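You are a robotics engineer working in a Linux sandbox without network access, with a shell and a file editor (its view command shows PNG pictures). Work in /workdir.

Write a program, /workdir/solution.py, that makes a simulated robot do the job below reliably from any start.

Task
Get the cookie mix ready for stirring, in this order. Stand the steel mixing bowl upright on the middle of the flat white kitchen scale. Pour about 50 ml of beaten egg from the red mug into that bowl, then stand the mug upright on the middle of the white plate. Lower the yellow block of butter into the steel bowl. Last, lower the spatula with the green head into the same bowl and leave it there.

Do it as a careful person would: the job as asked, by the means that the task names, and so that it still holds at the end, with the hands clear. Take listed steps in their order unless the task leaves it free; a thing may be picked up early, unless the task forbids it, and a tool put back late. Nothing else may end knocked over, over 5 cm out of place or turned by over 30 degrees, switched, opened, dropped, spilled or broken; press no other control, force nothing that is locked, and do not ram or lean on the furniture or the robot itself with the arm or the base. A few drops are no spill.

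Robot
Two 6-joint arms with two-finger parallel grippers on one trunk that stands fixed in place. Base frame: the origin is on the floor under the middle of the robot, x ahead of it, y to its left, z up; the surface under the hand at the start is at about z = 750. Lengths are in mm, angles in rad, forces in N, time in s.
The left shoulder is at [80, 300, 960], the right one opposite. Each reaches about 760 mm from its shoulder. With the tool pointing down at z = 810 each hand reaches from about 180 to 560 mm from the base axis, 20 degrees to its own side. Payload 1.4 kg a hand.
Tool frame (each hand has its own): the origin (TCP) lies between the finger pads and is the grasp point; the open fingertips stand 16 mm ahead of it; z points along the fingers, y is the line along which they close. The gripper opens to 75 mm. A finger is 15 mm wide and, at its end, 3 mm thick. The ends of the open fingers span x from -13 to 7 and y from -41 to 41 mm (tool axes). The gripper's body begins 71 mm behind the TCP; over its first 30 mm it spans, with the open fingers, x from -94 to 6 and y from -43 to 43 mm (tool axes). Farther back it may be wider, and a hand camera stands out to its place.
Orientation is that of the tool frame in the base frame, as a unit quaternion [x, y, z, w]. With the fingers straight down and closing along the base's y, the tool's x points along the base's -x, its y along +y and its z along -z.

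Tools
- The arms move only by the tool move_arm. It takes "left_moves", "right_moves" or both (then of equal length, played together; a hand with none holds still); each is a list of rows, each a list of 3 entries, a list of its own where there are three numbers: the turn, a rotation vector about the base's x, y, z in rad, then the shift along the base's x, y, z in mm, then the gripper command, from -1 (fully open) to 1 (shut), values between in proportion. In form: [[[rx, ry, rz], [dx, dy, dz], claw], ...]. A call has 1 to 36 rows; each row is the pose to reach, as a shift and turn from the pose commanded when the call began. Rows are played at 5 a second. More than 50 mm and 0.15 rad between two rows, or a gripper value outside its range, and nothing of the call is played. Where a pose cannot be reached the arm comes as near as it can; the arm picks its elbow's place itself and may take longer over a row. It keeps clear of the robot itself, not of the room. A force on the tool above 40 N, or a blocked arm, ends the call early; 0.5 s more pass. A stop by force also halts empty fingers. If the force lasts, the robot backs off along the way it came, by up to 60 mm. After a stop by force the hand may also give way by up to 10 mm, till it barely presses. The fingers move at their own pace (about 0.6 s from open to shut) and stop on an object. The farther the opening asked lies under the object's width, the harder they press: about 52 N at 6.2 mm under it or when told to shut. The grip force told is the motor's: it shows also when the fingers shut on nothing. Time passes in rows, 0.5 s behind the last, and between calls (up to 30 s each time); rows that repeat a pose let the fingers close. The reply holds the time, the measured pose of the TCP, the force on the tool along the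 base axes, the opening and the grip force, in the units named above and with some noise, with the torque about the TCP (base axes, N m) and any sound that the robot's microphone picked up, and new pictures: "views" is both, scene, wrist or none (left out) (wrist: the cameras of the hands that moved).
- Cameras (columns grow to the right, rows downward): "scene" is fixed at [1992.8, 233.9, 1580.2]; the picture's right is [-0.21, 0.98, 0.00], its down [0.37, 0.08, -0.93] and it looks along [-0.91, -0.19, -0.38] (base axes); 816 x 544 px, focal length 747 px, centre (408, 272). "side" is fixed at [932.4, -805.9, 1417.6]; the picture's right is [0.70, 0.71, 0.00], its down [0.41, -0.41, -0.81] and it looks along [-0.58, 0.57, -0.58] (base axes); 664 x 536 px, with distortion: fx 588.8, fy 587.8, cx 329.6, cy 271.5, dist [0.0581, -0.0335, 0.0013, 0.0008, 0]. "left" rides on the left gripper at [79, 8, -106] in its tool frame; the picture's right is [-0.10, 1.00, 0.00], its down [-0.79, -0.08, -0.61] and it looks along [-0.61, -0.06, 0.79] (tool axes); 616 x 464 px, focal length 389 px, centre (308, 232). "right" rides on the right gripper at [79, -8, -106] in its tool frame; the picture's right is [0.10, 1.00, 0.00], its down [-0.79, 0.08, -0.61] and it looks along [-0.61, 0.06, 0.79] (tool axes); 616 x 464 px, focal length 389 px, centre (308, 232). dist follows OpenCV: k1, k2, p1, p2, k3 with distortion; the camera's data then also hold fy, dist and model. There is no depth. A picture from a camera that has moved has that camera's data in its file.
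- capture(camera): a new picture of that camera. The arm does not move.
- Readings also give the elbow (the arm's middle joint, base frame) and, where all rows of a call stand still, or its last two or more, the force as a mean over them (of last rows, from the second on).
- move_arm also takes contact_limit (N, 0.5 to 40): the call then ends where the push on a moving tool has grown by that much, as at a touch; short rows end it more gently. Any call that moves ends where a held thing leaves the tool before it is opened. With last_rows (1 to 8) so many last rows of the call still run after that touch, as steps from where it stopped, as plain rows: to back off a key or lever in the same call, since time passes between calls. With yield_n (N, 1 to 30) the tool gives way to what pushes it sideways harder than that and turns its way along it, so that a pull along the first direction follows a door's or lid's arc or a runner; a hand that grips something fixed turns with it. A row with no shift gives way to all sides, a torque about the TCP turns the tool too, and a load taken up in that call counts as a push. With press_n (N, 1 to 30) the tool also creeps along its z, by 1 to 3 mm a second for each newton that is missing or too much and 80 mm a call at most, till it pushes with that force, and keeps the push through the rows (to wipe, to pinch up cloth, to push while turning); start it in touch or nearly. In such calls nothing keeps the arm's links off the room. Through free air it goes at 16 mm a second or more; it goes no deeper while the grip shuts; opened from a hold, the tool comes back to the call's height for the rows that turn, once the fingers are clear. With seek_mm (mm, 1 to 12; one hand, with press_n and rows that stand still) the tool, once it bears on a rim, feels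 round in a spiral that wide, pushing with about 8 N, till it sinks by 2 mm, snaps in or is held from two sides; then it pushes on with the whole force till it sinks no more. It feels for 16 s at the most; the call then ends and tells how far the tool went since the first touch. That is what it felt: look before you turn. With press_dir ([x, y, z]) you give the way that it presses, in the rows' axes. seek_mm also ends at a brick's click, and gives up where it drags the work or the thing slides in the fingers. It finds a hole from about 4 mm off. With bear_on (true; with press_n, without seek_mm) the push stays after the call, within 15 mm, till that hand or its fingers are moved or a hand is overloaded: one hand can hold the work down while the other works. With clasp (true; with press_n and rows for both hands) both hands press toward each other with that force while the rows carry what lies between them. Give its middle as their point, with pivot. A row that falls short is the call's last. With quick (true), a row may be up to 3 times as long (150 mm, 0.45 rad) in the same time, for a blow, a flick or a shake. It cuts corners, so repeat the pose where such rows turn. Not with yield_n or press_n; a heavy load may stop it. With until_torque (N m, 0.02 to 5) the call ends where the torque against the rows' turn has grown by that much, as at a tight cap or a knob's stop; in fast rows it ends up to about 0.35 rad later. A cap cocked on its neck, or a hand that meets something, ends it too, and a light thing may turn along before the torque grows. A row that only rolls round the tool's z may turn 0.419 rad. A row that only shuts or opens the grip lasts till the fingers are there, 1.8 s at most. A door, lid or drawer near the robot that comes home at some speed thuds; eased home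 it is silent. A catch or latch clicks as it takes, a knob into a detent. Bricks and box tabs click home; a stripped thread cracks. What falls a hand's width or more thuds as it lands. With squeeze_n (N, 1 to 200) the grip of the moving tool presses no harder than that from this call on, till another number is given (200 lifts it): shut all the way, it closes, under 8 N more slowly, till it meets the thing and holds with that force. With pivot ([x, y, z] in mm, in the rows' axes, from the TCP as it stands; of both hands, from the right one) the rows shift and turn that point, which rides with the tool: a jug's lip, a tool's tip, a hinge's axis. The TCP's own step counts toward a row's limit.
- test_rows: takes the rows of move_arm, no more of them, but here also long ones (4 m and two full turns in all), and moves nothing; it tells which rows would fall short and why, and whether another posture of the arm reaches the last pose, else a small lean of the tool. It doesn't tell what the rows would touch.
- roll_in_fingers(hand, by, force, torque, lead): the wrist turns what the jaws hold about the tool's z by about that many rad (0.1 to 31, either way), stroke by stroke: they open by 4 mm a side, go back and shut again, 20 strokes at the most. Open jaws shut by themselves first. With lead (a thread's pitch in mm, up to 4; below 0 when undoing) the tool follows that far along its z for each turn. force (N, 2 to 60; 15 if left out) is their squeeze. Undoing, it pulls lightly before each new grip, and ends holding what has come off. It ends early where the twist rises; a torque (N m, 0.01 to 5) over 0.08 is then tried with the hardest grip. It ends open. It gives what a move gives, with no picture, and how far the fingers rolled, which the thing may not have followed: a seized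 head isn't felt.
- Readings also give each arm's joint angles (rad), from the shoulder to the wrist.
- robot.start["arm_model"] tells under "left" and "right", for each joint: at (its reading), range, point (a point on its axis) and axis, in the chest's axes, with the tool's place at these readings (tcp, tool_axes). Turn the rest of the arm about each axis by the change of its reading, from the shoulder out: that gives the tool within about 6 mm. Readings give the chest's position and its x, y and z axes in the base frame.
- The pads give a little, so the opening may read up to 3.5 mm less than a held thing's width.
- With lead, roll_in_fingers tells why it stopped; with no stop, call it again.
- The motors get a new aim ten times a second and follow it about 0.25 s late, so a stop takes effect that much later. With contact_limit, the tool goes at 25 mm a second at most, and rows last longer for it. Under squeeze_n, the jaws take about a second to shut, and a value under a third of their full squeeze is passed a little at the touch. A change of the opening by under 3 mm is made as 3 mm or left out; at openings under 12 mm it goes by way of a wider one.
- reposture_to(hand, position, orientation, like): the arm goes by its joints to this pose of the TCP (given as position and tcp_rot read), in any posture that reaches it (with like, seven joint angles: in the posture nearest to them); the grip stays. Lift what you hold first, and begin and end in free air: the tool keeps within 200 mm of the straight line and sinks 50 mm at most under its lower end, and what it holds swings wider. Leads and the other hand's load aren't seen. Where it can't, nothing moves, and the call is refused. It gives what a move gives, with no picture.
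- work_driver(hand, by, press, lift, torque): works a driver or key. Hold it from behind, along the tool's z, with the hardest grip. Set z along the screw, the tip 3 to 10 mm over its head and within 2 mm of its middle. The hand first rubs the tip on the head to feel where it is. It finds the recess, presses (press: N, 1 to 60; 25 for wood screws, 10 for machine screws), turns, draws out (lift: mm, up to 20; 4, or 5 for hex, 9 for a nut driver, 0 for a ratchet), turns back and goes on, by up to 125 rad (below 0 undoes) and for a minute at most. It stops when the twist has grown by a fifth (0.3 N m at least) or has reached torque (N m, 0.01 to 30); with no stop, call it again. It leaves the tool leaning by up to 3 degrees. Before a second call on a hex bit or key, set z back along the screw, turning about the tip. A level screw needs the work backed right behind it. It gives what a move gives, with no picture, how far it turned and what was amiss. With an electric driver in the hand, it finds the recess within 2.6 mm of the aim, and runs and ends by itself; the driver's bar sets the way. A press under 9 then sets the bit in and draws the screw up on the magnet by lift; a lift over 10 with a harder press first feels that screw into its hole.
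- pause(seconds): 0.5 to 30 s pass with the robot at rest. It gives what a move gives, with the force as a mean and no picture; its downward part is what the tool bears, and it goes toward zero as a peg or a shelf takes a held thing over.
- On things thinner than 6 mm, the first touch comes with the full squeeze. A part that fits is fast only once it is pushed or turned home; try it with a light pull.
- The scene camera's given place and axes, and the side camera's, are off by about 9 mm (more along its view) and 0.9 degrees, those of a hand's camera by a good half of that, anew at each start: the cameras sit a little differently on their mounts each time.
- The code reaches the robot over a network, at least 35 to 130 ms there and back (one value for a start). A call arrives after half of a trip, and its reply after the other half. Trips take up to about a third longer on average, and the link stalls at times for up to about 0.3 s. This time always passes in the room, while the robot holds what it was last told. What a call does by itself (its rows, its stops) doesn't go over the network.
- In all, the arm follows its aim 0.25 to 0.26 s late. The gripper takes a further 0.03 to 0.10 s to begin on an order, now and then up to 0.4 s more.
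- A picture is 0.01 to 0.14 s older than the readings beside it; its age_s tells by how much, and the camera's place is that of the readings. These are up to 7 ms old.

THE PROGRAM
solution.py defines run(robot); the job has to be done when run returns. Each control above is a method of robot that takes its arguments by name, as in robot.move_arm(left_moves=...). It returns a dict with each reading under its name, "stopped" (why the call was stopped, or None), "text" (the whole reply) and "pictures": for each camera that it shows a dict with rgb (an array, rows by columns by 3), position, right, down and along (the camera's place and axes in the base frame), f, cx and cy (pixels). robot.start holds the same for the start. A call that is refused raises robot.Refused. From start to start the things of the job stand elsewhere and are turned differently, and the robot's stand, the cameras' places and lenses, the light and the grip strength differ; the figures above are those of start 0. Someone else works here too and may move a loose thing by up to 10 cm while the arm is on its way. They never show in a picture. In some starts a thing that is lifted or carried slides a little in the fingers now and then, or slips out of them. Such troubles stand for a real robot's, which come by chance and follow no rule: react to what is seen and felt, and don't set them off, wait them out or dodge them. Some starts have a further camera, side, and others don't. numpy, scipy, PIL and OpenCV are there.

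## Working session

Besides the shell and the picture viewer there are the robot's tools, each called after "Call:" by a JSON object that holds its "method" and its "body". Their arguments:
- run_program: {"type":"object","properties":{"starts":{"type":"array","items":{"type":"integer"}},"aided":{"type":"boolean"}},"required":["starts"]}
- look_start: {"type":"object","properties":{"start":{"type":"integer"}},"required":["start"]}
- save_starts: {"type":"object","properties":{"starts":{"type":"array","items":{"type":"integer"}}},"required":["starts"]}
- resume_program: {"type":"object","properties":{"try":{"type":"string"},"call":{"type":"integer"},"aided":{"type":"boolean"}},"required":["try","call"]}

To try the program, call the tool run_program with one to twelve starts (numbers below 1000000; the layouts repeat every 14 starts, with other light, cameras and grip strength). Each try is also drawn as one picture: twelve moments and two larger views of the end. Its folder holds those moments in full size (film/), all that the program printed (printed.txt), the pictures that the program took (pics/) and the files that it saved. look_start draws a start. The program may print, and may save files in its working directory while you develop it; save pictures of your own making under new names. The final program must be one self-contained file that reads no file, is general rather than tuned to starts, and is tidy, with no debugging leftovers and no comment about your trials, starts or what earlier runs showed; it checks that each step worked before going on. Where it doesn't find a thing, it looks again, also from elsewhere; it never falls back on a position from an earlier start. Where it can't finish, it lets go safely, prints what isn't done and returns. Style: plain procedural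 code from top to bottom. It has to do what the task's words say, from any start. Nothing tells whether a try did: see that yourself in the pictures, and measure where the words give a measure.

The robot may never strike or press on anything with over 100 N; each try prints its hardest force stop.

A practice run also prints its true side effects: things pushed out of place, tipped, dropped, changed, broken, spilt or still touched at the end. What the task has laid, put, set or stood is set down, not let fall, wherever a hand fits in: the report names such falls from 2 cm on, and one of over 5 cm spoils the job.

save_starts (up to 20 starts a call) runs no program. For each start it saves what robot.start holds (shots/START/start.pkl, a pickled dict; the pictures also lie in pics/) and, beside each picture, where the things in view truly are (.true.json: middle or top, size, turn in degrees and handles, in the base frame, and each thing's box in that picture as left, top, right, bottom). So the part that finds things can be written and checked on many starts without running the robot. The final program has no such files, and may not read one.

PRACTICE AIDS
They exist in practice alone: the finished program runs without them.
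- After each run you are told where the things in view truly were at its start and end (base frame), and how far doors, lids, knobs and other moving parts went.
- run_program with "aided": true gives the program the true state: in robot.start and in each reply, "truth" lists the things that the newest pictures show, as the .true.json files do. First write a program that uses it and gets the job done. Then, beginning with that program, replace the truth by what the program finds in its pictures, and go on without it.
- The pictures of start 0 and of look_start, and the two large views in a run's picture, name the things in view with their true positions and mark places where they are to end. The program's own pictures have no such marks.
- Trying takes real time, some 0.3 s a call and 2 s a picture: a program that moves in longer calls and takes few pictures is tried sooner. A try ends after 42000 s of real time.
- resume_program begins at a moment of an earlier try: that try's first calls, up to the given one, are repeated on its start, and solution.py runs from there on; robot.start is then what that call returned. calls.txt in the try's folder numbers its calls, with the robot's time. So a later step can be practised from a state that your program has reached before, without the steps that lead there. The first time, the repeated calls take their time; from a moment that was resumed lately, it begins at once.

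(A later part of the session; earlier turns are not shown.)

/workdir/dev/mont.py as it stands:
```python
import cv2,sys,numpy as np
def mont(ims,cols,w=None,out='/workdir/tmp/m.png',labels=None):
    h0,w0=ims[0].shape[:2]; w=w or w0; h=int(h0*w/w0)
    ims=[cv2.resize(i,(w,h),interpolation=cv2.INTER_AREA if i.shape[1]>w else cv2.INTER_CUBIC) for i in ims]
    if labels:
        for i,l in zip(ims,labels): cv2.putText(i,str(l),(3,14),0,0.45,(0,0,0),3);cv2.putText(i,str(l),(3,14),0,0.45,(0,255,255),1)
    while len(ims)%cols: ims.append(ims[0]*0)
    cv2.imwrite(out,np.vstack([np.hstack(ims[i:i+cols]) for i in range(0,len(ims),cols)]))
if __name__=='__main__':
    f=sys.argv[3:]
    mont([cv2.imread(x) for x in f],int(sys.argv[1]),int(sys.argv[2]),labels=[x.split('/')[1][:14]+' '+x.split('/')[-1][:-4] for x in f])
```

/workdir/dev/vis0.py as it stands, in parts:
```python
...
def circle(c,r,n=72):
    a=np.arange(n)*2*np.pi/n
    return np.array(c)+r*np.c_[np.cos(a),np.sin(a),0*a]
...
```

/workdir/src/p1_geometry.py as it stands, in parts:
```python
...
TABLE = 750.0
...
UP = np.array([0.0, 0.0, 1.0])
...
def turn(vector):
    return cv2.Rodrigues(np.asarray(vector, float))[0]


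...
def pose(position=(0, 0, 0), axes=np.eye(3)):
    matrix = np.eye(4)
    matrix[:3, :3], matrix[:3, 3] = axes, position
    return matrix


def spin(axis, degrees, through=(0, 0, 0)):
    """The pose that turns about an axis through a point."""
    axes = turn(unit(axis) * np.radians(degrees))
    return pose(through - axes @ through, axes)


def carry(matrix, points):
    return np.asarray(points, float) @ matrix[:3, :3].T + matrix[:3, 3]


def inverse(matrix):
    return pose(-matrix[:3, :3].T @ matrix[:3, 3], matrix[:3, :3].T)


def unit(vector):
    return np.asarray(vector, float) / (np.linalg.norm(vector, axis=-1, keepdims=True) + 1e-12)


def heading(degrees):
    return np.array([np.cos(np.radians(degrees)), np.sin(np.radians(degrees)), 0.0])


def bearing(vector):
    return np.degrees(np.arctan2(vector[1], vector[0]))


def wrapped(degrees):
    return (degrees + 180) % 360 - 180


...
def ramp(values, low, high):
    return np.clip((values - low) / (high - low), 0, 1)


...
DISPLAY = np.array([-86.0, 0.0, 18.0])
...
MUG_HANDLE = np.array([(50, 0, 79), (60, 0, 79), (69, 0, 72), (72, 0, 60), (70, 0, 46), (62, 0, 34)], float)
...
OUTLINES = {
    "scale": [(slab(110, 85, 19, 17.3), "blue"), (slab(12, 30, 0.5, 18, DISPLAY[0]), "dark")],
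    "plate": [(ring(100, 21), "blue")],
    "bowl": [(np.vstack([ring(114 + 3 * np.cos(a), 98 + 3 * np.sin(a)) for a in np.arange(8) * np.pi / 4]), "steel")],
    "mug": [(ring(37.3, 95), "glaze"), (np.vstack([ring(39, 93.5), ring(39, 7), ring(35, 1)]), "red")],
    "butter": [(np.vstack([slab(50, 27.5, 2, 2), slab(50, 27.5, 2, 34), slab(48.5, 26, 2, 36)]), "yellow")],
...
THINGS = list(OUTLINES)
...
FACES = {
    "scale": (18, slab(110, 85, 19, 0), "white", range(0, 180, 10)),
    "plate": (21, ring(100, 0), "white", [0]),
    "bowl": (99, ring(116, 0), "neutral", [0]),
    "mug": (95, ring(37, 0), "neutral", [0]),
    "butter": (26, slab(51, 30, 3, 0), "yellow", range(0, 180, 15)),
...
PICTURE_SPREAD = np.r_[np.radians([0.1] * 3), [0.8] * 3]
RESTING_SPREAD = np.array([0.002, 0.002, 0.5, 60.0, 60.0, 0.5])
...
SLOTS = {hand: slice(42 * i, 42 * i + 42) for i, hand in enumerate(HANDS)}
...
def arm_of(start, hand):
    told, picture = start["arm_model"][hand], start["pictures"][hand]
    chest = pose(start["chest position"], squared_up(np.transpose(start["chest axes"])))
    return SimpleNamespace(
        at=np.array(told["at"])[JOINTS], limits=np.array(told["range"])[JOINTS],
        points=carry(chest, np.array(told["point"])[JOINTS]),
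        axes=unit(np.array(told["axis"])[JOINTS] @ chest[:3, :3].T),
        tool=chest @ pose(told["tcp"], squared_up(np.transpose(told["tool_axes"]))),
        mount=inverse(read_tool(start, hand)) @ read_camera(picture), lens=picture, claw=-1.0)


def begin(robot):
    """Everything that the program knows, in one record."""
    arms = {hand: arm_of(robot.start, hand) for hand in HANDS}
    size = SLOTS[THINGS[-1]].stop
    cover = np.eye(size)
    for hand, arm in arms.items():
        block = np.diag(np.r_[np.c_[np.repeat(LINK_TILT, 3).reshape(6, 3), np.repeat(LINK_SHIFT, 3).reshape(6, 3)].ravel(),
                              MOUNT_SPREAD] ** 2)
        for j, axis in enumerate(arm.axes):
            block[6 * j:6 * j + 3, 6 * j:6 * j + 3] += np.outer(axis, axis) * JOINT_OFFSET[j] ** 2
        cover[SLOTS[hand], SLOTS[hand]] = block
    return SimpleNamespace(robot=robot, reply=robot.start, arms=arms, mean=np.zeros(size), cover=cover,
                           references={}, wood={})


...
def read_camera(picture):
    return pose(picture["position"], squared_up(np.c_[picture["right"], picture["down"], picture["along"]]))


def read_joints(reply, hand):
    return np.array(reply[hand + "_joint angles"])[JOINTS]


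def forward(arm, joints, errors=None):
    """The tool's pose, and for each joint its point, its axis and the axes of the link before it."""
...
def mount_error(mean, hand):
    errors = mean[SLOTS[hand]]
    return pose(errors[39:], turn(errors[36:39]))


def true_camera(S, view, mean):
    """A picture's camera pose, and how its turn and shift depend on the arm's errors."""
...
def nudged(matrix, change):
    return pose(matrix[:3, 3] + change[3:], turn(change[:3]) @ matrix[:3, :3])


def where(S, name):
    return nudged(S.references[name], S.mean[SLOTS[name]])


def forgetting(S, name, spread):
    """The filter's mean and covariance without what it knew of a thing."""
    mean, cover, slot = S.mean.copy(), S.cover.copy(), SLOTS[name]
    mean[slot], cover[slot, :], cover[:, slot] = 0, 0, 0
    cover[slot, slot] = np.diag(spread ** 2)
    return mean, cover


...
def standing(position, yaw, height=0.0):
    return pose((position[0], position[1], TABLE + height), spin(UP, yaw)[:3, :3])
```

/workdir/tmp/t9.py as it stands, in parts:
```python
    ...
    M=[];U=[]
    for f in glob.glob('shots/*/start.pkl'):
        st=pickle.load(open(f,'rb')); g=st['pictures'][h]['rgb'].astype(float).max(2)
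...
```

View /workdir/tmp/m.png

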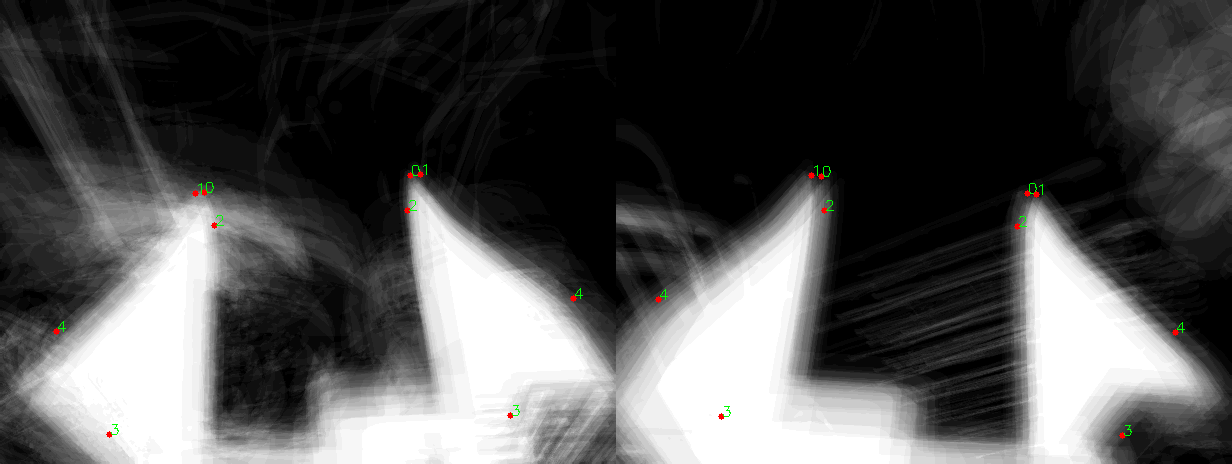

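```bash
cd /workdir; cat > src/p2_vision.py <<'E'
# ---------------------------------------------------------------- pictures

FINGER = np.array([(7, 0, 16), (7, 4, 16), (-9, 0, 16), (-45, 0, -20), (-94, 0, -60), (7, 25, -45), (7, 33, -71), (7, 0, -71)])
FINGERTIP = np.array([6.0, 1.5, 15.5])
EDGE_NOISE = 1.5
EDGE_STEP = {"blue": 0.035, "dark": 0.025, "steel": 0.03, "glaze": 0.05, "red": 0.04, "yellow": 0.012, "green": 0.04}


def project(lens, camera, points):
    local = (np.asarray(points, float) - camera[:3, 3]) @ camera[:3, :3]
    return local[..., :2] / np.maximum(local[..., 2:], 1.0) * lens["f"] + (lens["cx"], lens["cy"])


def sample(image, pixels):
    grid = np.asarray(pixels, np.float32).reshape(len(pixels), -1, 2)
    values = cv2.remap(image, grid[..., 0], grid[..., 1], cv2.INTER_LINEAR, borderMode=cv2.BORDER_CONSTANT)
    return values.reshape(pixels.shape[:-1] + image.shape[2:])


def finger_points(points, side, width):
    return (points + (0, width / 2, 0)) * (1, side, 1)


def view_of(S, hand, reply):
    """A hand camera's picture with its colours measured against the table's wood."""
    picture, width = reply["pictures"][hand], S.reply[hand + "_width"]
    joints = read_joints(S.reply, hand)
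    mount = inverse(forward(S.arms[hand], joints)[0]) @ read_camera(picture)
    free = np.zeros(picture["rgb"].shape[:2], np.uint8)
    free[2:int(0.8 * len(free)), 2:-2] = 1
    for side in (-1, 1):
        corners = project(picture, S.arms[hand].mount @ mount_error(S.mean, hand), finger_points(FINGER, side, width))
        corners = cv2.convexHull(np.clip(corners, -3000, 3000).astype(np.int32))
        cv2.fillConvexPoly(free, corners, 0)
        cv2.polylines(free, [corners], True, 0, 10 if len(S.arms[hand].stills) > 2 else 30)
    logs = np.log(cv2.GaussianBlur(picture["rgb"].astype(np.float32), (0, 0), 0.9) + 10)
    red, green, blue = logs.transpose(2, 0, 1)
    tones = np.dstack([green - red, blue - green, green])
    woody = (free > 0) & (np.abs(tones[..., 0] + 0.27) < 0.15) & (np.abs(tones[..., 1] + 0.45) < 0.22) & (green > 4.3)
    if woody.mean() > 0.15 or hand not in S.wood:
        S.wood[hand] = np.median(tones[woody], axis=0) if woody.any() else np.array([-0.27, -0.45, 5.0], np.float32)
    greener, bluer, brighter = (tones - S.wood[hand]).astype(np.float32).transpose(2, 0, 1)
    pale = ramp(greener, -0.1, 0.08) * ramp(bluer, 0.12, 0.28) * ramp(greener, 0.65, 0.5)
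    colours = {
        "white": pale * ramp(bluer, 0.26, 0.4) * ramp(brighter, -0.55, -0.3),
        "neutral": pale,
        "red": ramp(greener, -0.22, -0.45) * ramp(bluer, 0.0, 0.2),
        "green": ramp(greener, 0.42, 0.58) * ramp(bluer, 0.42, 0.3),
        "yellow": ramp(greener, 0.09, 0.17) * ramp(greener, 0.45, 0.35) * ramp(bluer, 0.24, 0.14) * ramp(brighter, -0.45, -0.2),
    }
    channels = {"blue": blue, "dark": -red, "steel": 2 * blue - red - 0.5 * green, "glaze": 1.5 * green - 0.5 * red,
                "red": red - green, "yellow": 1.25 * green - red - 0.1 * blue, "green": green - red}
    return SimpleNamespace(hand=hand, lens=picture, joints=joints, mount=mount, free=free.astype(np.float32),
                           colours=colours, channels=channels, logs=logs)


def fit_mount(S, hand):
    """Corrects the camera's mount by the open fingertips, which stay dark in every picture."""
    arm, slot = S.arms[hand], slice(SLOTS[hand].stop - 6, SLOTS[hand].stop)
    brightest = cv2.GaussianBlur(np.max([still.max(axis=2) for still in arm.stills], axis=0).astype(np.float32), (0, 0), 0.7)
    tips = np.array([finger_points(FINGERTIP, side, 75.0) for side in (-1, 1)])
    found = []
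    for column, row in project(arm.lens, arm.mount, tips).astype(int):
        window = brightest[row - 40:row + 70, column - 45:column + 45]
        low, high = np.percentile(window, [8, 70])
        _, labels, stats, _ = cv2.connectedComponentsWithStats((window < 0.55 * low + 0.45 * high).astype(np.uint8))
        if len(stats) < 2:
            return
        rows, columns = np.nonzero(labels == 1 + stats[1:, cv2.CC_STAT_AREA].argmax())
        found += [column - 45 + columns[rows <= rows.min() + 3].mean(), row - 40 + rows.min()]

    def expected(errors):
        return project(arm.lens, arm.mount @ pose(errors[3:], turn(errors[:3])), tips).ravel()

    slope = np.zeros((4, len(S.mean)))
    slope[:, slot] = np.array([expected(S.mean[slot] + step) - expected(S.mean[slot]) for step in 1e-4 * np.eye(6)]).T / 1e-4
    surprise, spread = found - expected(S.mean[slot]), slope @ S.cover @ slope.T + 1.5 ** 2 * np.eye(4)
    if surprise @ np.linalg.solve(spread, surprise) < 25:
        gain = np.linalg.solve(spread, slope @ S.cover).T
        S.mean, S.cover = S.mean + gain @ surprise, S.cover - gain @ slope @ S.cover


def silhouette(lens, camera, matrix, points):
    """Points along the outline that a convex shape shows: in its frame, in the picture, and the outward normals."""
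    local = carry(inverse(camera) @ matrix, points)
    points = points[local[:, 2] > 25]
    if len(points) < 4:
        return np.zeros((0, 3)), np.zeros((0, 2)), np.zeros((0, 2))
    pixels = project(lens, camera, carry(matrix, points))
    order = ConvexHull(pixels, qhull_options="QJ").vertices
    order = np.r_[order, order[0]]
    sides = np.diff(pixels[order], axis=0)
    lengths = np.r_[0, np.cumsum(np.linalg.norm(sides, axis=1))]
    marks = np.linspace(0, lengths[-1], int(np.clip(lengths[-1] / 5, 24, 120)), endpoint=False) + 0.3
    along = np.array([np.interp(marks, lengths, points[order, k]) for k in range(3)]).T
    sides = unit(sides[np.clip(np.searchsorted(lengths, marks) - 1, 0, len(sides) - 1)])
    return along, project(lens, camera, carry(matrix, along)), np.c_[sides[:, 1], -sides[:, 0]]


def edges_near(view, channel, pixels, normals, reach):
    """Where a channel drops along each normal, and whether it clearly does."""
    steps = np.arange(-reach - 1.5, reach + 1.6, 0.5)
    tangents = np.c_[-normals[:, 1], normals[:, 0]]
    lines = pixels[:, None] + steps[:, None] * normals[:, None]
    values = np.mean([sample(view.channels[channel], lines + side * tangents[:, None]) for side in (-1.5, 0, 1.5)], axis=0)
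    free = sample(view.free, lines) > 0.99
    drops, steps = (values[:, :-4] - values[:, 4:]) / 2 * (free[:, :-4] & free[:, 4:]), steps[2:-2]
    peaks = (drops[:, 1:-1] >= drops[:, :-2]) & (drops[:, 1:-1] >= drops[:, 2:])
    worth = peaks * np.sqrt(np.maximum(drops[:, 1:-1], 0)) * np.exp(-0.5 * (steps[1:-1] / reach) ** 2)
    rows, best = np.arange(len(pixels)), worth.argmax(axis=1) + 1
    before, peak, after = drops[rows, best - 1], drops[rows, best], drops[rows, best + 1]
    offsets = steps[best] + 0.25 * np.clip((before - after) / np.minimum(before - 2 * peak + after, -1e-9), -1, 1)
    return pixels + offsets[:, None] * normals, (peak > EDGE_STEP[channel]) & peaks[rows, best - 1]


def fit(S, view, name, reference, prior, reaches):
    """An iterated Kalman update that lays a thing's outlines on the picture's edges. It changes nothing in S."""
    (mean, cover), slot, size = prior, SLOTS[name], len(S.mean)
    start, spread = np.r_[mean, np.zeros(6)], np.diag(np.r_[np.zeros(size), PICTURE_SPREAD ** 2])
    spread[:size, :size] = cover
    state = start.copy()
    for reach in reaches:
        camera, arm_slope = true_camera(S, view, state)
        camera, matrix = nudged(camera, state[size:]), nudged(reference, state[slot])
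        slopes, misses, shown, whole = [np.zeros((0, 12))], [np.zeros(0)], 0, 0
        for points, channel in OUTLINES[name]:
            along, pixels, normals = silhouette(view.lens, camera, matrix, points)
            if not len(along):
                return None
            edges, clear = edges_near(view, channel, pixels, normals, reach)
            free = sample(view.free, pixels) > 0.99
            shown, whole = shown + free.sum(), whole + len(free)
            world = carry(matrix, along)
            local = carry(inverse(camera), world)
            pull = np.c_[normals, -(normals * local[:, :2]).sum(axis=1) / local[:, 2]] * view.lens["f"] / local[:, 2:]
            pull = pull @ camera[:3, :3].T
            slope = np.c_[np.cross(pull, world - camera[:3, 3]), -pull, np.cross(world - matrix[:3, 3], pull), pull]
            slopes.append(slope[clear & free])
            misses.append(((edges - pixels) * normals).sum(axis=1)[clear & free])
        slopes, misses = np.vstack(slopes), np.concatenate(misses)
        if len(misses) < 12:
            return None
        link = np.zeros((12, size + 6))
        link[:6, SLOTS[view.hand]], link[:6, size:], link[6:, slot] = arm_slope, np.eye(6), np.eye(6)
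        local_spread, moved = link @ spread @ link.T, link @ (state - start)
        left = misses
        for _ in range(3):
            weights = 1 / (1 + (left / (0.3 * reach)) ** 2) ** 2 / max(EDGE_NOISE, 0.8 * reach) ** 2
            knowledge = slopes.T @ (weights[:, None] * slopes)
            mixer = np.linalg.inv(np.eye(12) + knowledge @ local_spread)
            push = mixer @ (slopes.T @ (weights * (misses + slopes @ moved)))
            left = misses + slopes @ (moved - local_spread @ push)
        state = start + spread @ link.T @ push
    cover = (spread - spread @ link.T @ mixer @ knowledge @ link @ spread)[:size, :size]
    return SimpleNamespace(mean=state[:size], cover=(cover + cover.T) / 2, reference=reference,
                           camera=nudged(true_camera(S, view, state)[0], state[size:]), pose=nudged(reference, state[slot]),
                           shown=shown / whole, match=(np.abs(left) < 1.3).sum() / shown, strain=push @ local_spread @ push)


def candidates(S, view, name, near=None):
    """The likeliest poses of a thing, by matching its face against the picture as seen from above."""
    height, outline, colour, yaws = FACES[name]
    height, cell = height + S.supports[name], 3.0
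    camera = true_camera(S, view, S.mean)[0]
    xs, ys = np.arange(40, 900, cell), camera[1, 3] + np.arange(-600, 600, cell)
    grid = np.dstack([*np.meshgrid(xs, ys), np.full((len(ys), len(xs)), TABLE + height)])
    pixels = project(view.lens, camera, grid)
    free = sample(view.free, pixels) * ((grid - camera[:3, 3]) @ camera[:3, 2] > 30)
    likeness = (2 * sample(view.colours[colour], pixels) - 1) * free
    allowed = (grid[..., 0] > 130) & (grid[..., 0] < 740)
    if near is not None:
        allowed &= np.linalg.norm(grid[..., :2] - near[:2, 3], axis=2) < 160
    middle = int(np.abs(outline[:, :2]).max() * 1.3 / cell) + 8
    scores = []
    for yaw in yaws:
        face = np.zeros((2 * middle + 1,) * 2, np.float32)
        cv2.fillConvexPoly(face, cv2.convexHull(np.rint(carry(spin(UP, yaw), outline)[:, :2] / cell + middle).astype(np.int32)), 1)
        disc = cv2.getStructuringElement(cv2.MORPH_ELLIPSE, (11, 11))
        around, border = cv2.dilate(face, disc) - face, face - cv2.erode(face, disc)
        score = cv2.filter2D(likeness, -1, (face / face.sum() + border / border.sum()) / 2 - 0.6 * around / around.sum())
        if name == "mug":
            score += 2 * np.minimum(cv2.filter2D(sample(view.colours["red"], pixels) * free, -1, around / around.sum()), 0.3) - 0.4
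        scores.append(score * allowed)
    best, found = np.max(scores, axis=0), []
    while len(found) < 3 and best.max() > 0.62:
        row, column = np.unravel_index(best.argmax(), best.shape)
        found.append(standing(grid[row, column], yaws[int(np.argmax([s[row, column] for s in scores]))], S.supports[name]))
        best[np.linalg.norm(grid - grid[row, column], axis=2) < 35] = 0
    return found


def share(view, colour, camera, points):
    """How much of a colour the picture has at some points; None if it hardly shows them."""
    pixels = project(view.lens, camera, points)
    free = sample(view.free, pixels) > 0.99
    return sample(view.colours[colour], pixels)[free].mean() if free.mean() > 0.3 else None


def display_contrast(view, camera, matrix):
    """How much darker the scale is at its display than at the same place of the other end."""
    patch = np.array([(x, y, 0) for x in (-7, 0, 7) for y in range(-24, 25, 6)])
    levels = []
    for middle in (DISPLAY, DISPLAY + (26, 0, 0)):
        pixels = project(view.lens, camera, carry(matrix, patch + middle))
        free = sample(view.free, pixels) > 0.99
        if free.mean() < 0.4:
            return 0.0
        levels.append(np.median(sample(view.logs, pixels)[free] @ (1.0, -1.0, 0.5)))
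    return levels[1] - levels[0]


def trusted(result, least_shown=0.45):
    return result is not None and result.shown >= least_shown and result.match >= 0.6 and result.strain < 40


def search(S, view, name, near=None):
    """The best fit of a thing in a picture, whatever was known of its pose."""
    prior, results = forgetting(S, name, RESTING_SPREAD), []
    for guess in candidates(S, view, name, near):
        for flip in (0, 180) if name in ("scale", "spatula") else (0,):
            result = fit(S, view, name, guess @ spin(UP, flip), prior, (14, 12, 9, 7, 5, 4, 3, 2.5, 2.5))
            if trusted(result) and (name != "scale" or display_contrast(view, result.camera, result.pose) > 0.08):
                results.append(result)
    return max(results, key=lambda result: result.match * result.shown ** 0.5, default=None)


def adopt(S, name, result):
    S.mean, S.cover, S.references[name] = result.mean.copy(), result.cover, result.pose
    S.mean[SLOTS[name]] = 0


def observe(S, view, name):
    """Updates a resting thing from a picture. Tells whether the picture shows it, there or elsewhere."""
    if name not in S.references:
        result = search(S, view, name)
    else:
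        known = where(S, name)
        result = fit(S, view, name, S.references[name], (S.mean, S.cover), (12, 8, 5, 4, 3, 2.5, 2.5))
        if not (trusted(result, 0.35) and result.strain < 22):
            result = search(S, view, name, known)
    if result is None:
        return False
    adopt(S, name, result)
    if name == "mug":
        find_handle(S, view, result.camera)
    return True


def find_handle(S, view, camera):
    """Turns the mug's frame toward the red that stands out from its body."""
    mug = where(S, "mug")
    body = project(view.lens, camera, carry(mug, OUTLINES["mug"][1][0]))
    body = cv2.convexHull(np.clip(body, -3000, 3000).astype(np.int32))
    outside = view.free.copy()
    cv2.fillConvexPoly(outside, body, 0)
    cv2.polylines(outside, [body], True, 0, 6)
    yaws = np.arange(0, 360, 4)
    pixels = project(view.lens, camera, np.array([carry(mug @ spin(UP, yaw), MUG_HANDLE) for yaw in yaws]))
    scores = sample(outside * (2 * view.colours["red"] - 1), pixels).mean(axis=1)
    scores = (scores + np.roll(scores, 1) + np.roll(scores, -1)) / 3
    if scores.max() > 0.25:
        S.references["mug"] = S.references["mug"] @ spin(UP, yaws[scores.argmax()])
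        S.handle_seen = True


E
sed -i 's/lens=picture, claw=-1.0)/lens=picture, claw=-1.0, stills=[])/; s/references={}, wood={})/references={}, supports=dict.fromkeys(THINGS, 0.0), wood={}, handle_seen=False)/' src/p1_geometry.py
cat > dev/off.py <<'E'
import sys,pickle,time,glob; sys.path.insert(0,'/workdir/dev')
from mont import mont
exec(open('/workdir/src/p1_geometry.py').read()+open('/workdir/src/p2_vision.py').read())
np.set_printoptions(precision=2,suppress=True,linewidth=180)
TN={'scale':'kitchen scale','plate':'side plate','bowl':'steel mixing bowl','mug':'mug','butter':'butter','spatula':'silicone spatula'}
def truepose(tr,name):
    for t in tr:
        if t['name']==TN[name]:
            yaw=t['yaw']+(90 if name=='scale' else 0); c=np.array(t['centre'],float)+heading(yaw)*{'mug':-19,'spatula':82}.get(name,0)
            return standing(c,yaw)
def overlay(S,view,names=None,cam=None):
    im=view.lens['rgb'][...,::-1].copy(); im[view.free==0]//=2
    cam=true_camera(S,view,S.mean)[0] if cam is None else cam
    for n in names or S.references:
        for pts,ch in OUTLINES[n]:
            for u in silhouette(view.lens,cam,where(S,n),pts)[1]:
                if abs(u).max()<2000: cv2.circle(im,(int(u[0]*16),int(u[1]*16)),16,(255,0,255),-1,cv2.LINE_AA,4)
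        if n=='mug':
            for u in project(view.lens,cam,carry(where(S,n),MUG_HANDLE)):
                if abs(u).max()<2000: cv2.circle(im,(int(u[0]),int(u[1])),2,(0,255,0),-1)
    return im
E
cat > tmp/t10.py <<'E'
exec(open('dev/off.py').read())
for s in map(int,sys.argv[1:]):
    L=pickle.load(open(f'runs/004_start{s}/log.pkl','rb'))
    S=begin(SimpleNamespace(start=L[0][1])); ims=[]; t0=time.time(); line=[]
    for t,r in L[1:]:
        S.reply=r
        for h in r['pictures']:
            S.arms[h].stills.append(r['pictures'][h]['rgb'])
            if len(S.arms[h].stills)==3: fit_mount(S,h)
            v=view_of(S,h,r); seen=[n for n in THINGS if observe(S,v,n)]
            ims.append(overlay(S,v)); line.append(''.join(n[:2] for n in seen))
    print(s,time.time()-t0,line)
    for n in S.references:
        a,b=where(S,n),truepose(L[0][1]['truth'],n); print('  ',n,(a[:3,3]-b[:3,3]).round(1),round(wrapped(bearing(a[:3,0])-bearing(b[:3,0])),1),end='')
    print()
    mont(ims,6,300,f'tmp/m{s}.png',labels=line)
E
python3 tmp/t10.py 0 4 9 21
```

```text
0 9.917972564697266 ['', '', '', '', '', '', 'mu', '', 'sc', '', 'bu', 'scbu', 'sc', 'scbu', '', 'mubu', 'scmubu', 'bu', 'scbomu', 'sc', 'mu', 'scmu', 'mubu', '', 'scbu', 'scmu', 'scmu', 'scmubu']
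   mug [-18.6  -3.1  -0. ] 3.3   scale [-16.4  -4.6  -0. ] -0.5   butter [-17.2  -2.4   0.1] -0.9   bowl [-17.3  -6.1  -0. ] 89.9
4 7.613733291625977 ['scbu', 'scbu', 'scbusp', 'sc', 'scbu', 'sc', 'sc', 'scbo', 'sc', 'sc', 'sc', 'scbu', 'sc', 'scmubu', 'scbusp', 'scbu', 'scbu', 'scbobusp', 'scbusp', 'scbu', 'scbo', 'scbu', 'scbu', 'scbobu', 'scmubu', 'scbu', 'sc', 'scbu']
   scale [-6.9 -0.9  0.1] -0.5   butter [-5.1 -0.9 -0. ] -179.7   spatula [-3.2  2.2  0. ] 1.5   bowl [-4.9 -0.6  0. ] 86.9   mug [-7.3  3.6 -0.1] -0.8
9 7.901036977767944 ['scbu', 'sc', 'scbobu', 'sc', 'sc', 'scbu', 'sc', 'sc', 'sc', 'scbu', 'sc', 'scbu', 'scbu', 'scbu', 'mubu', 'scbobu', 'scbobu', 'scbobu', 'scbobu', 'scbu', 'scbobu', 'sc', 'scbo', 'scbo', 'scbobu', 'sc', 'sc', 'sc']
   scale [3.7 0.2 0.1] -0.5   butter [8.  1.8 0. ] -1.7   bowl [ 4.8 -0.4  0. ] 93.3   mug [0.7 0.7 0. ] 106.4
21 9.442571878433228 ['mu', 'scbu', 'sc', '', 'scbo', 'sc', '', 'sc', 'sc', 'sc', 'sc', 'sc', 'sc', 'sc', 'scbo', 'scbo', 'scbobu', 'scbobu', 'scbo', 'scbobu', 'scbobu', 'scbobu', 'scbobu', 'bo', 'sc', 'sc', 'sc', 'scbu']
   mug [-5.5  2.   0.1] -29.8   scale [-1.4 -3.1 -0. ] 0.6   butter [-4.9 -5.4 -0. ] 1.1   bowl [-3.3 -0.3 -0. ] 96.3
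```

```bash
cd /workdir; cat > tmp/t11.py <<'E'
exec(open('dev/off.py').read())
s=int(sys.argv[1]); name=sys.argv[2]
L=pickle.load(open(f'runs/004_start{s}/log.pkl','rb'))
ims=[]
for t,r in L[3:9]+L[19:21]:
    S=begin(SimpleNamespace(start=L[0][1])); S.reply=r
    for h in r['pictures']:
        v=view_of(S,h,r); o=[]
        for g in candidates(S,v,name):
            for flip in (0,180):
                res=fit(S,v,name,g@spin(UP,flip),forgetting(S,name,RESTING_SPREAD),(14, 12, 9, 7, 5, 4, 3, 2.5, 2.5))
                if res: o.append((round(res.shown,2),round(res.match,2),round(res.strain),round(float(display_contrast(v,res.camera,res.pose)),2)))
        print(h,S.wood[h],[tuple(map(float,x)) for x in o])
        c=v.colours; ims.append((np.dstack([c['white'],np.maximum(c['green'],c['yellow']),np.maximum(c['red'],c['yellow'])])*255+c['neutral'][...,None]*60).clip(0,255).astype(np.uint8)); ims.append(overlay(S,v))
mont(ims,6,260)
E
python3 tmp/t11.py 0 scale
```

```text
left [-0.18 -0.28  4.92] []
left [-0.17 -0.28  4.85] []
left [-0.16 -0.28  4.87] []
left [-0.16 -0.28  4.94] []
left [-0.17 -0.31  4.8 ] []
left [-0.17 -0.29  4.77] []
right [-0.18 -0.3   5.05] []
right [-0.2  -0.3   4.85] []
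```

View /workdir/tmp/m.png

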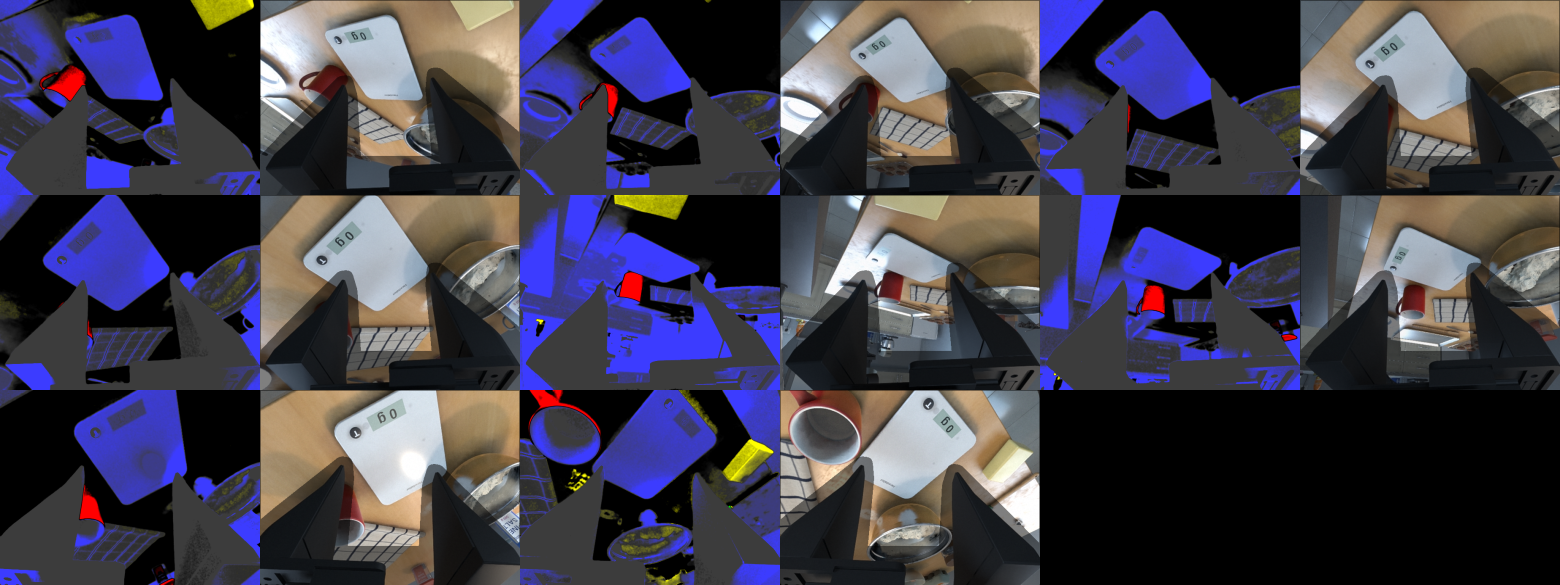

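```bash
cd /workdir; cat > tmp/t12.py <<'E'
exec(open('dev/off.py').read())
import json
from collections import defaultdict
Z=defaultdict(list)
for f in sorted(glob.glob('shots/*/start.pkl')):
    st=pickle.load(open(f,'rb'))
    for h in HANDS:
        S=begin(SimpleNamespace(start=st)); v=view_of(S,h,st); L=v.logs
        t=np.dstack([L[...,1]-L[...,0],L[...,2]-L[...,1],L[...,1]]); w=S.wood[h]; Z['wood'].append(np.r_[w,w])
        tr=json.load(open(f.replace('start.pkl',f'pics/000_{h}.true.json')))['things']; cam=true_camera(S,v,S.mean)[0]
        for n in ('scale','plate','butter','spatula','mug'):
            b=[x for x in tr if x['name']==TN[n]]
            if not b: continue
            l,tp,r,bt=b[0]['box']; m=np.zeros(t.shape[:2],bool); m[max(tp,0):bt,max(l,0):r]=1; m&=v.free>0
            d=t-w
            sel={'scale':(d[...,1]>0.2)&(d[...,2]>-0.5),'plate':(d[...,1]>0.2)&(d[...,2]>-0.5),'butter':(d[...,0]>0.1)&(d[...,1]<0.15)&(d[...,2]>-0.1),'spatula':d[...,0]>0.35,'mug':d[...,0]<-0.25}[n]&m
            if sel.sum()>1500: Z[n].append(np.r_[np.median(t[sel],0),np.median(d[sel],0)])
for n,z in Z.items():
    z=np.array(z); print(n,len(z)); print(np.percentile(z,[0,10,50,90,100],axis=0).round(2))
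E
python3 tmp/t12.py
```

```text
Traceback (most recent call last):
  File "/workdir/tmp/t12.py", line 14, in <module>
    l,tp,r,bt=b[0]['box']; m=np.zeros(t.shape[:2],bool); m[max(tp,0):bt,max(l,0):r]=1; m&=v.free>0
              ~~~~^^^^^^^
KeyError: 'box'
```

```bash
cd /workdir; sed -i "s/if x\['name'\]==TN\[n\]\]/if x['name']==TN[n] and 'box' in x]/" tmp/t12.py; python3 tmp/t12.py
```

```text
wood 68
[[-0.24 -0.34  4.77 -0.24 -0.34  4.77]
 [-0.2  -0.32  4.87 -0.2  -0.32  4.87]
 [-0.17 -0.29  4.99 -0.17 -0.29  4.99]
 [-0.15 -0.27  5.14 -0.15 -0.27  5.14]
 [-0.14 -0.26  5.21 -0.14 -0.26  5.21]]
spatula 23
[[ 0.29 -0.31  4.67  0.48  0.01 -0.24]
 [ 0.34 -0.28  4.8   0.5   0.03 -0.13]
 [ 0.4  -0.25  4.95  0.56  0.04 -0.11]
 [ 0.42 -0.23  5.03  0.57  0.05 -0.03]
 [ 0.5  -0.21  5.07  0.63  0.06  0.  ]]
plate 34
[[0.   0.   5.13 0.2  0.3  0.28]
 [0.04 0.06 5.17 0.24 0.37 0.3 ]
 [0.08 0.1  5.29 0.25 0.38 0.33]
 [0.11 0.12 5.44 0.27 0.4  0.37]
 [0.14 0.13 5.58 0.28 0.41 0.4 ]]
mug 23
[[-1.19 -0.39  3.38 -1.01 -0.07 -1.55]
 [-1.13 -0.3   3.47 -0.94 -0.02 -1.48]
 [-0.9  -0.25  3.77 -0.74  0.05 -1.24]
 [-0.75 -0.17  4.15 -0.56  0.13 -0.84]
 [-0.71 -0.14  4.33 -0.5   0.14 -0.66]]
scale 27
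[[ 0.01  0.02  4.97  0.22  0.32 -0.04]
 [ 0.05  0.04  5.04  0.22  0.34  0.04]
 [ 0.1   0.07  5.23  0.26  0.37  0.19]
 [ 0.16  0.13  5.37  0.31  0.41  0.38]
 [ 0.19  0.17  5.56  0.33  0.42  0.41]]
butter 25
[[-0.09 -0.34  5.06  0.12 -0.03  0.09]
 [-0.06 -0.33  5.13  0.12 -0.02  0.18]
 [-0.02 -0.3   5.26  0.13 -0.01  0.26]
 [ 0.   -0.27  5.4   0.15  0.01  0.37]
 [ 0.   -0.22  5.58  0.16  0.04  0.41]]
```

```bash
cd /workdir; python3 - <<'E'
s=open('src/p2_vision.py').read()
a=s.index('    woody = '); b=s.index('    channels = {')
s=s[:a]+'''    woody = (free > 0) & (np.abs(tones[..., :2] - WOOD[:2]) < (0.1, 0.12)).all(axis=2) & (green > 4.3)
    if woody.mean() > 0.15:
        S.wood[hand] = np.median(tones[woody], axis=0)
    greener, bluer, brighter = (tones - S.wood.get(hand, WOOD)).astype(np.float32).transpose(2, 0, 1)
    pale = ramp(greener, -0.02, 0.07) * ramp(bluer, 0.08, 0.18) * ramp(greener, 0.5, 0.4)
    colours = {
        "white": pale * ramp(bluer, 0.17, 0.26) * ramp(brighter, -0.55, -0.3),
        "neutral": pale,
        "red": ramp(greener, -0.2, -0.36),
        "green": ramp(greener, 0.28, 0.4) * ramp(bluer, 0.3, 0.2),
        "yellow": ramp(greener, 0.04, 0.1) * ramp(greener, 0.35, 0.27) * ramp(bluer, 0.15, 0.08) * ramp(brighter, -0.3, -0.05),
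    }
'''+s[b:]
s=s.replace('EDGE_NOISE = 1.5','WOOD = np.array([-0.18, -0.3, 5.0])\nEDGE_NOISE = 1.5')
open('src/p2_vision.py','w').write(s)
E
python3 tmp/t10.py 0 4 9 21; python3 -c "
import cv2,numpy as np
cv2.imwrite('tmp/m.png',np.vstack([cv2.imread('tmp/m0.png')[:450],cv2.imread('tmp/m21.png')[450:900]]))"
```

```text
0 10.525915384292603 ['', '', 'sc', 'sc', '', 'sc', 'sc', 'sc', 'sc', 'sc', 'scbu', 'scbu', 'scbu', 'scbu', '', 'sc', 'sc', 'scbobu', 'scbo', 'sc', 'scbu', 'sc', 'scbu', 'sc', 'sc', 'sc', 'sc', 'scbu']
   scale [-21.9   2.1   0.1] 0.4   butter [-15.1   2.1  -0.1] -0.4   bowl [-23.6   6.5  -0. ] 89.9
4 9.292526006698608 ['scbu', 'scbu', 'scbusp', 'sc', 'scbu', 'sc', 'sc', 'scbo', 'sc', 'sc', 'sc', 'scbu', 'sc', 'scmubu', 'scbusp', 'scbu', 'scbobu', 'scbobusp', 'scbusp', 'scbu', 'sc', 'scbu', 'scbu', 'scbobu', 'scbu', 'scbu', 'sc', 'scbu']
   scale [-6.6 -0.6  0.1] -0.5   butter [-4.9 -0.7 -0.1] -179.7   spatula [-3.2  2.2  0. ] 1.5   bowl [-3.4 -1.7  0.1] 90.5   mug [-4.6  5.4 -0. ] -50.1
9 11.186286926269531 ['scbu', 'sc', 'scbobu', 'sc', 'sc', 'scbu', 'sc', 'scmu', 'sc', 'scbu', 'sc', 'scbu', 'scbu', 'sc', 'mubu', 'scbobu', 'scbobu', 'scbobu', 'scbobu', 'scbu', 'scbobu', 'sc', 'bo', 'scbo', 'scbobu', 'sc', 'sc', 'sc']
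   scale [ 6.1 -2.1  0.2] -0.2   butter [ 8.7 -0.4  0. ] -1.3   bowl [ 4.5 -1.1  0. ] 93.9   mug [ 2.5 -0.4 -0. ] 105.8
21 10.899593830108643 ['scbo', 'scbu', 'sc', 'sc', 'scbo', 'scbo', 'sc', 'sc', 'sc', 'scbo', 'sc', 'sc', 'sc', 'sc', 'scbo', 'scbo', 'scbo', 'scbobu', 'sc', 'scbobu', 'scbobu', 'scbobu', 'scbobu', 'bo', 'sc', 'sc', 'sc', 'scbu']
   scale [-7.4 -6.7  0. ] -0.2   bowl [-10.   -4.4  -0.1] 89.5   butter [-9.2 -8.7 -0.1] 0.5
```

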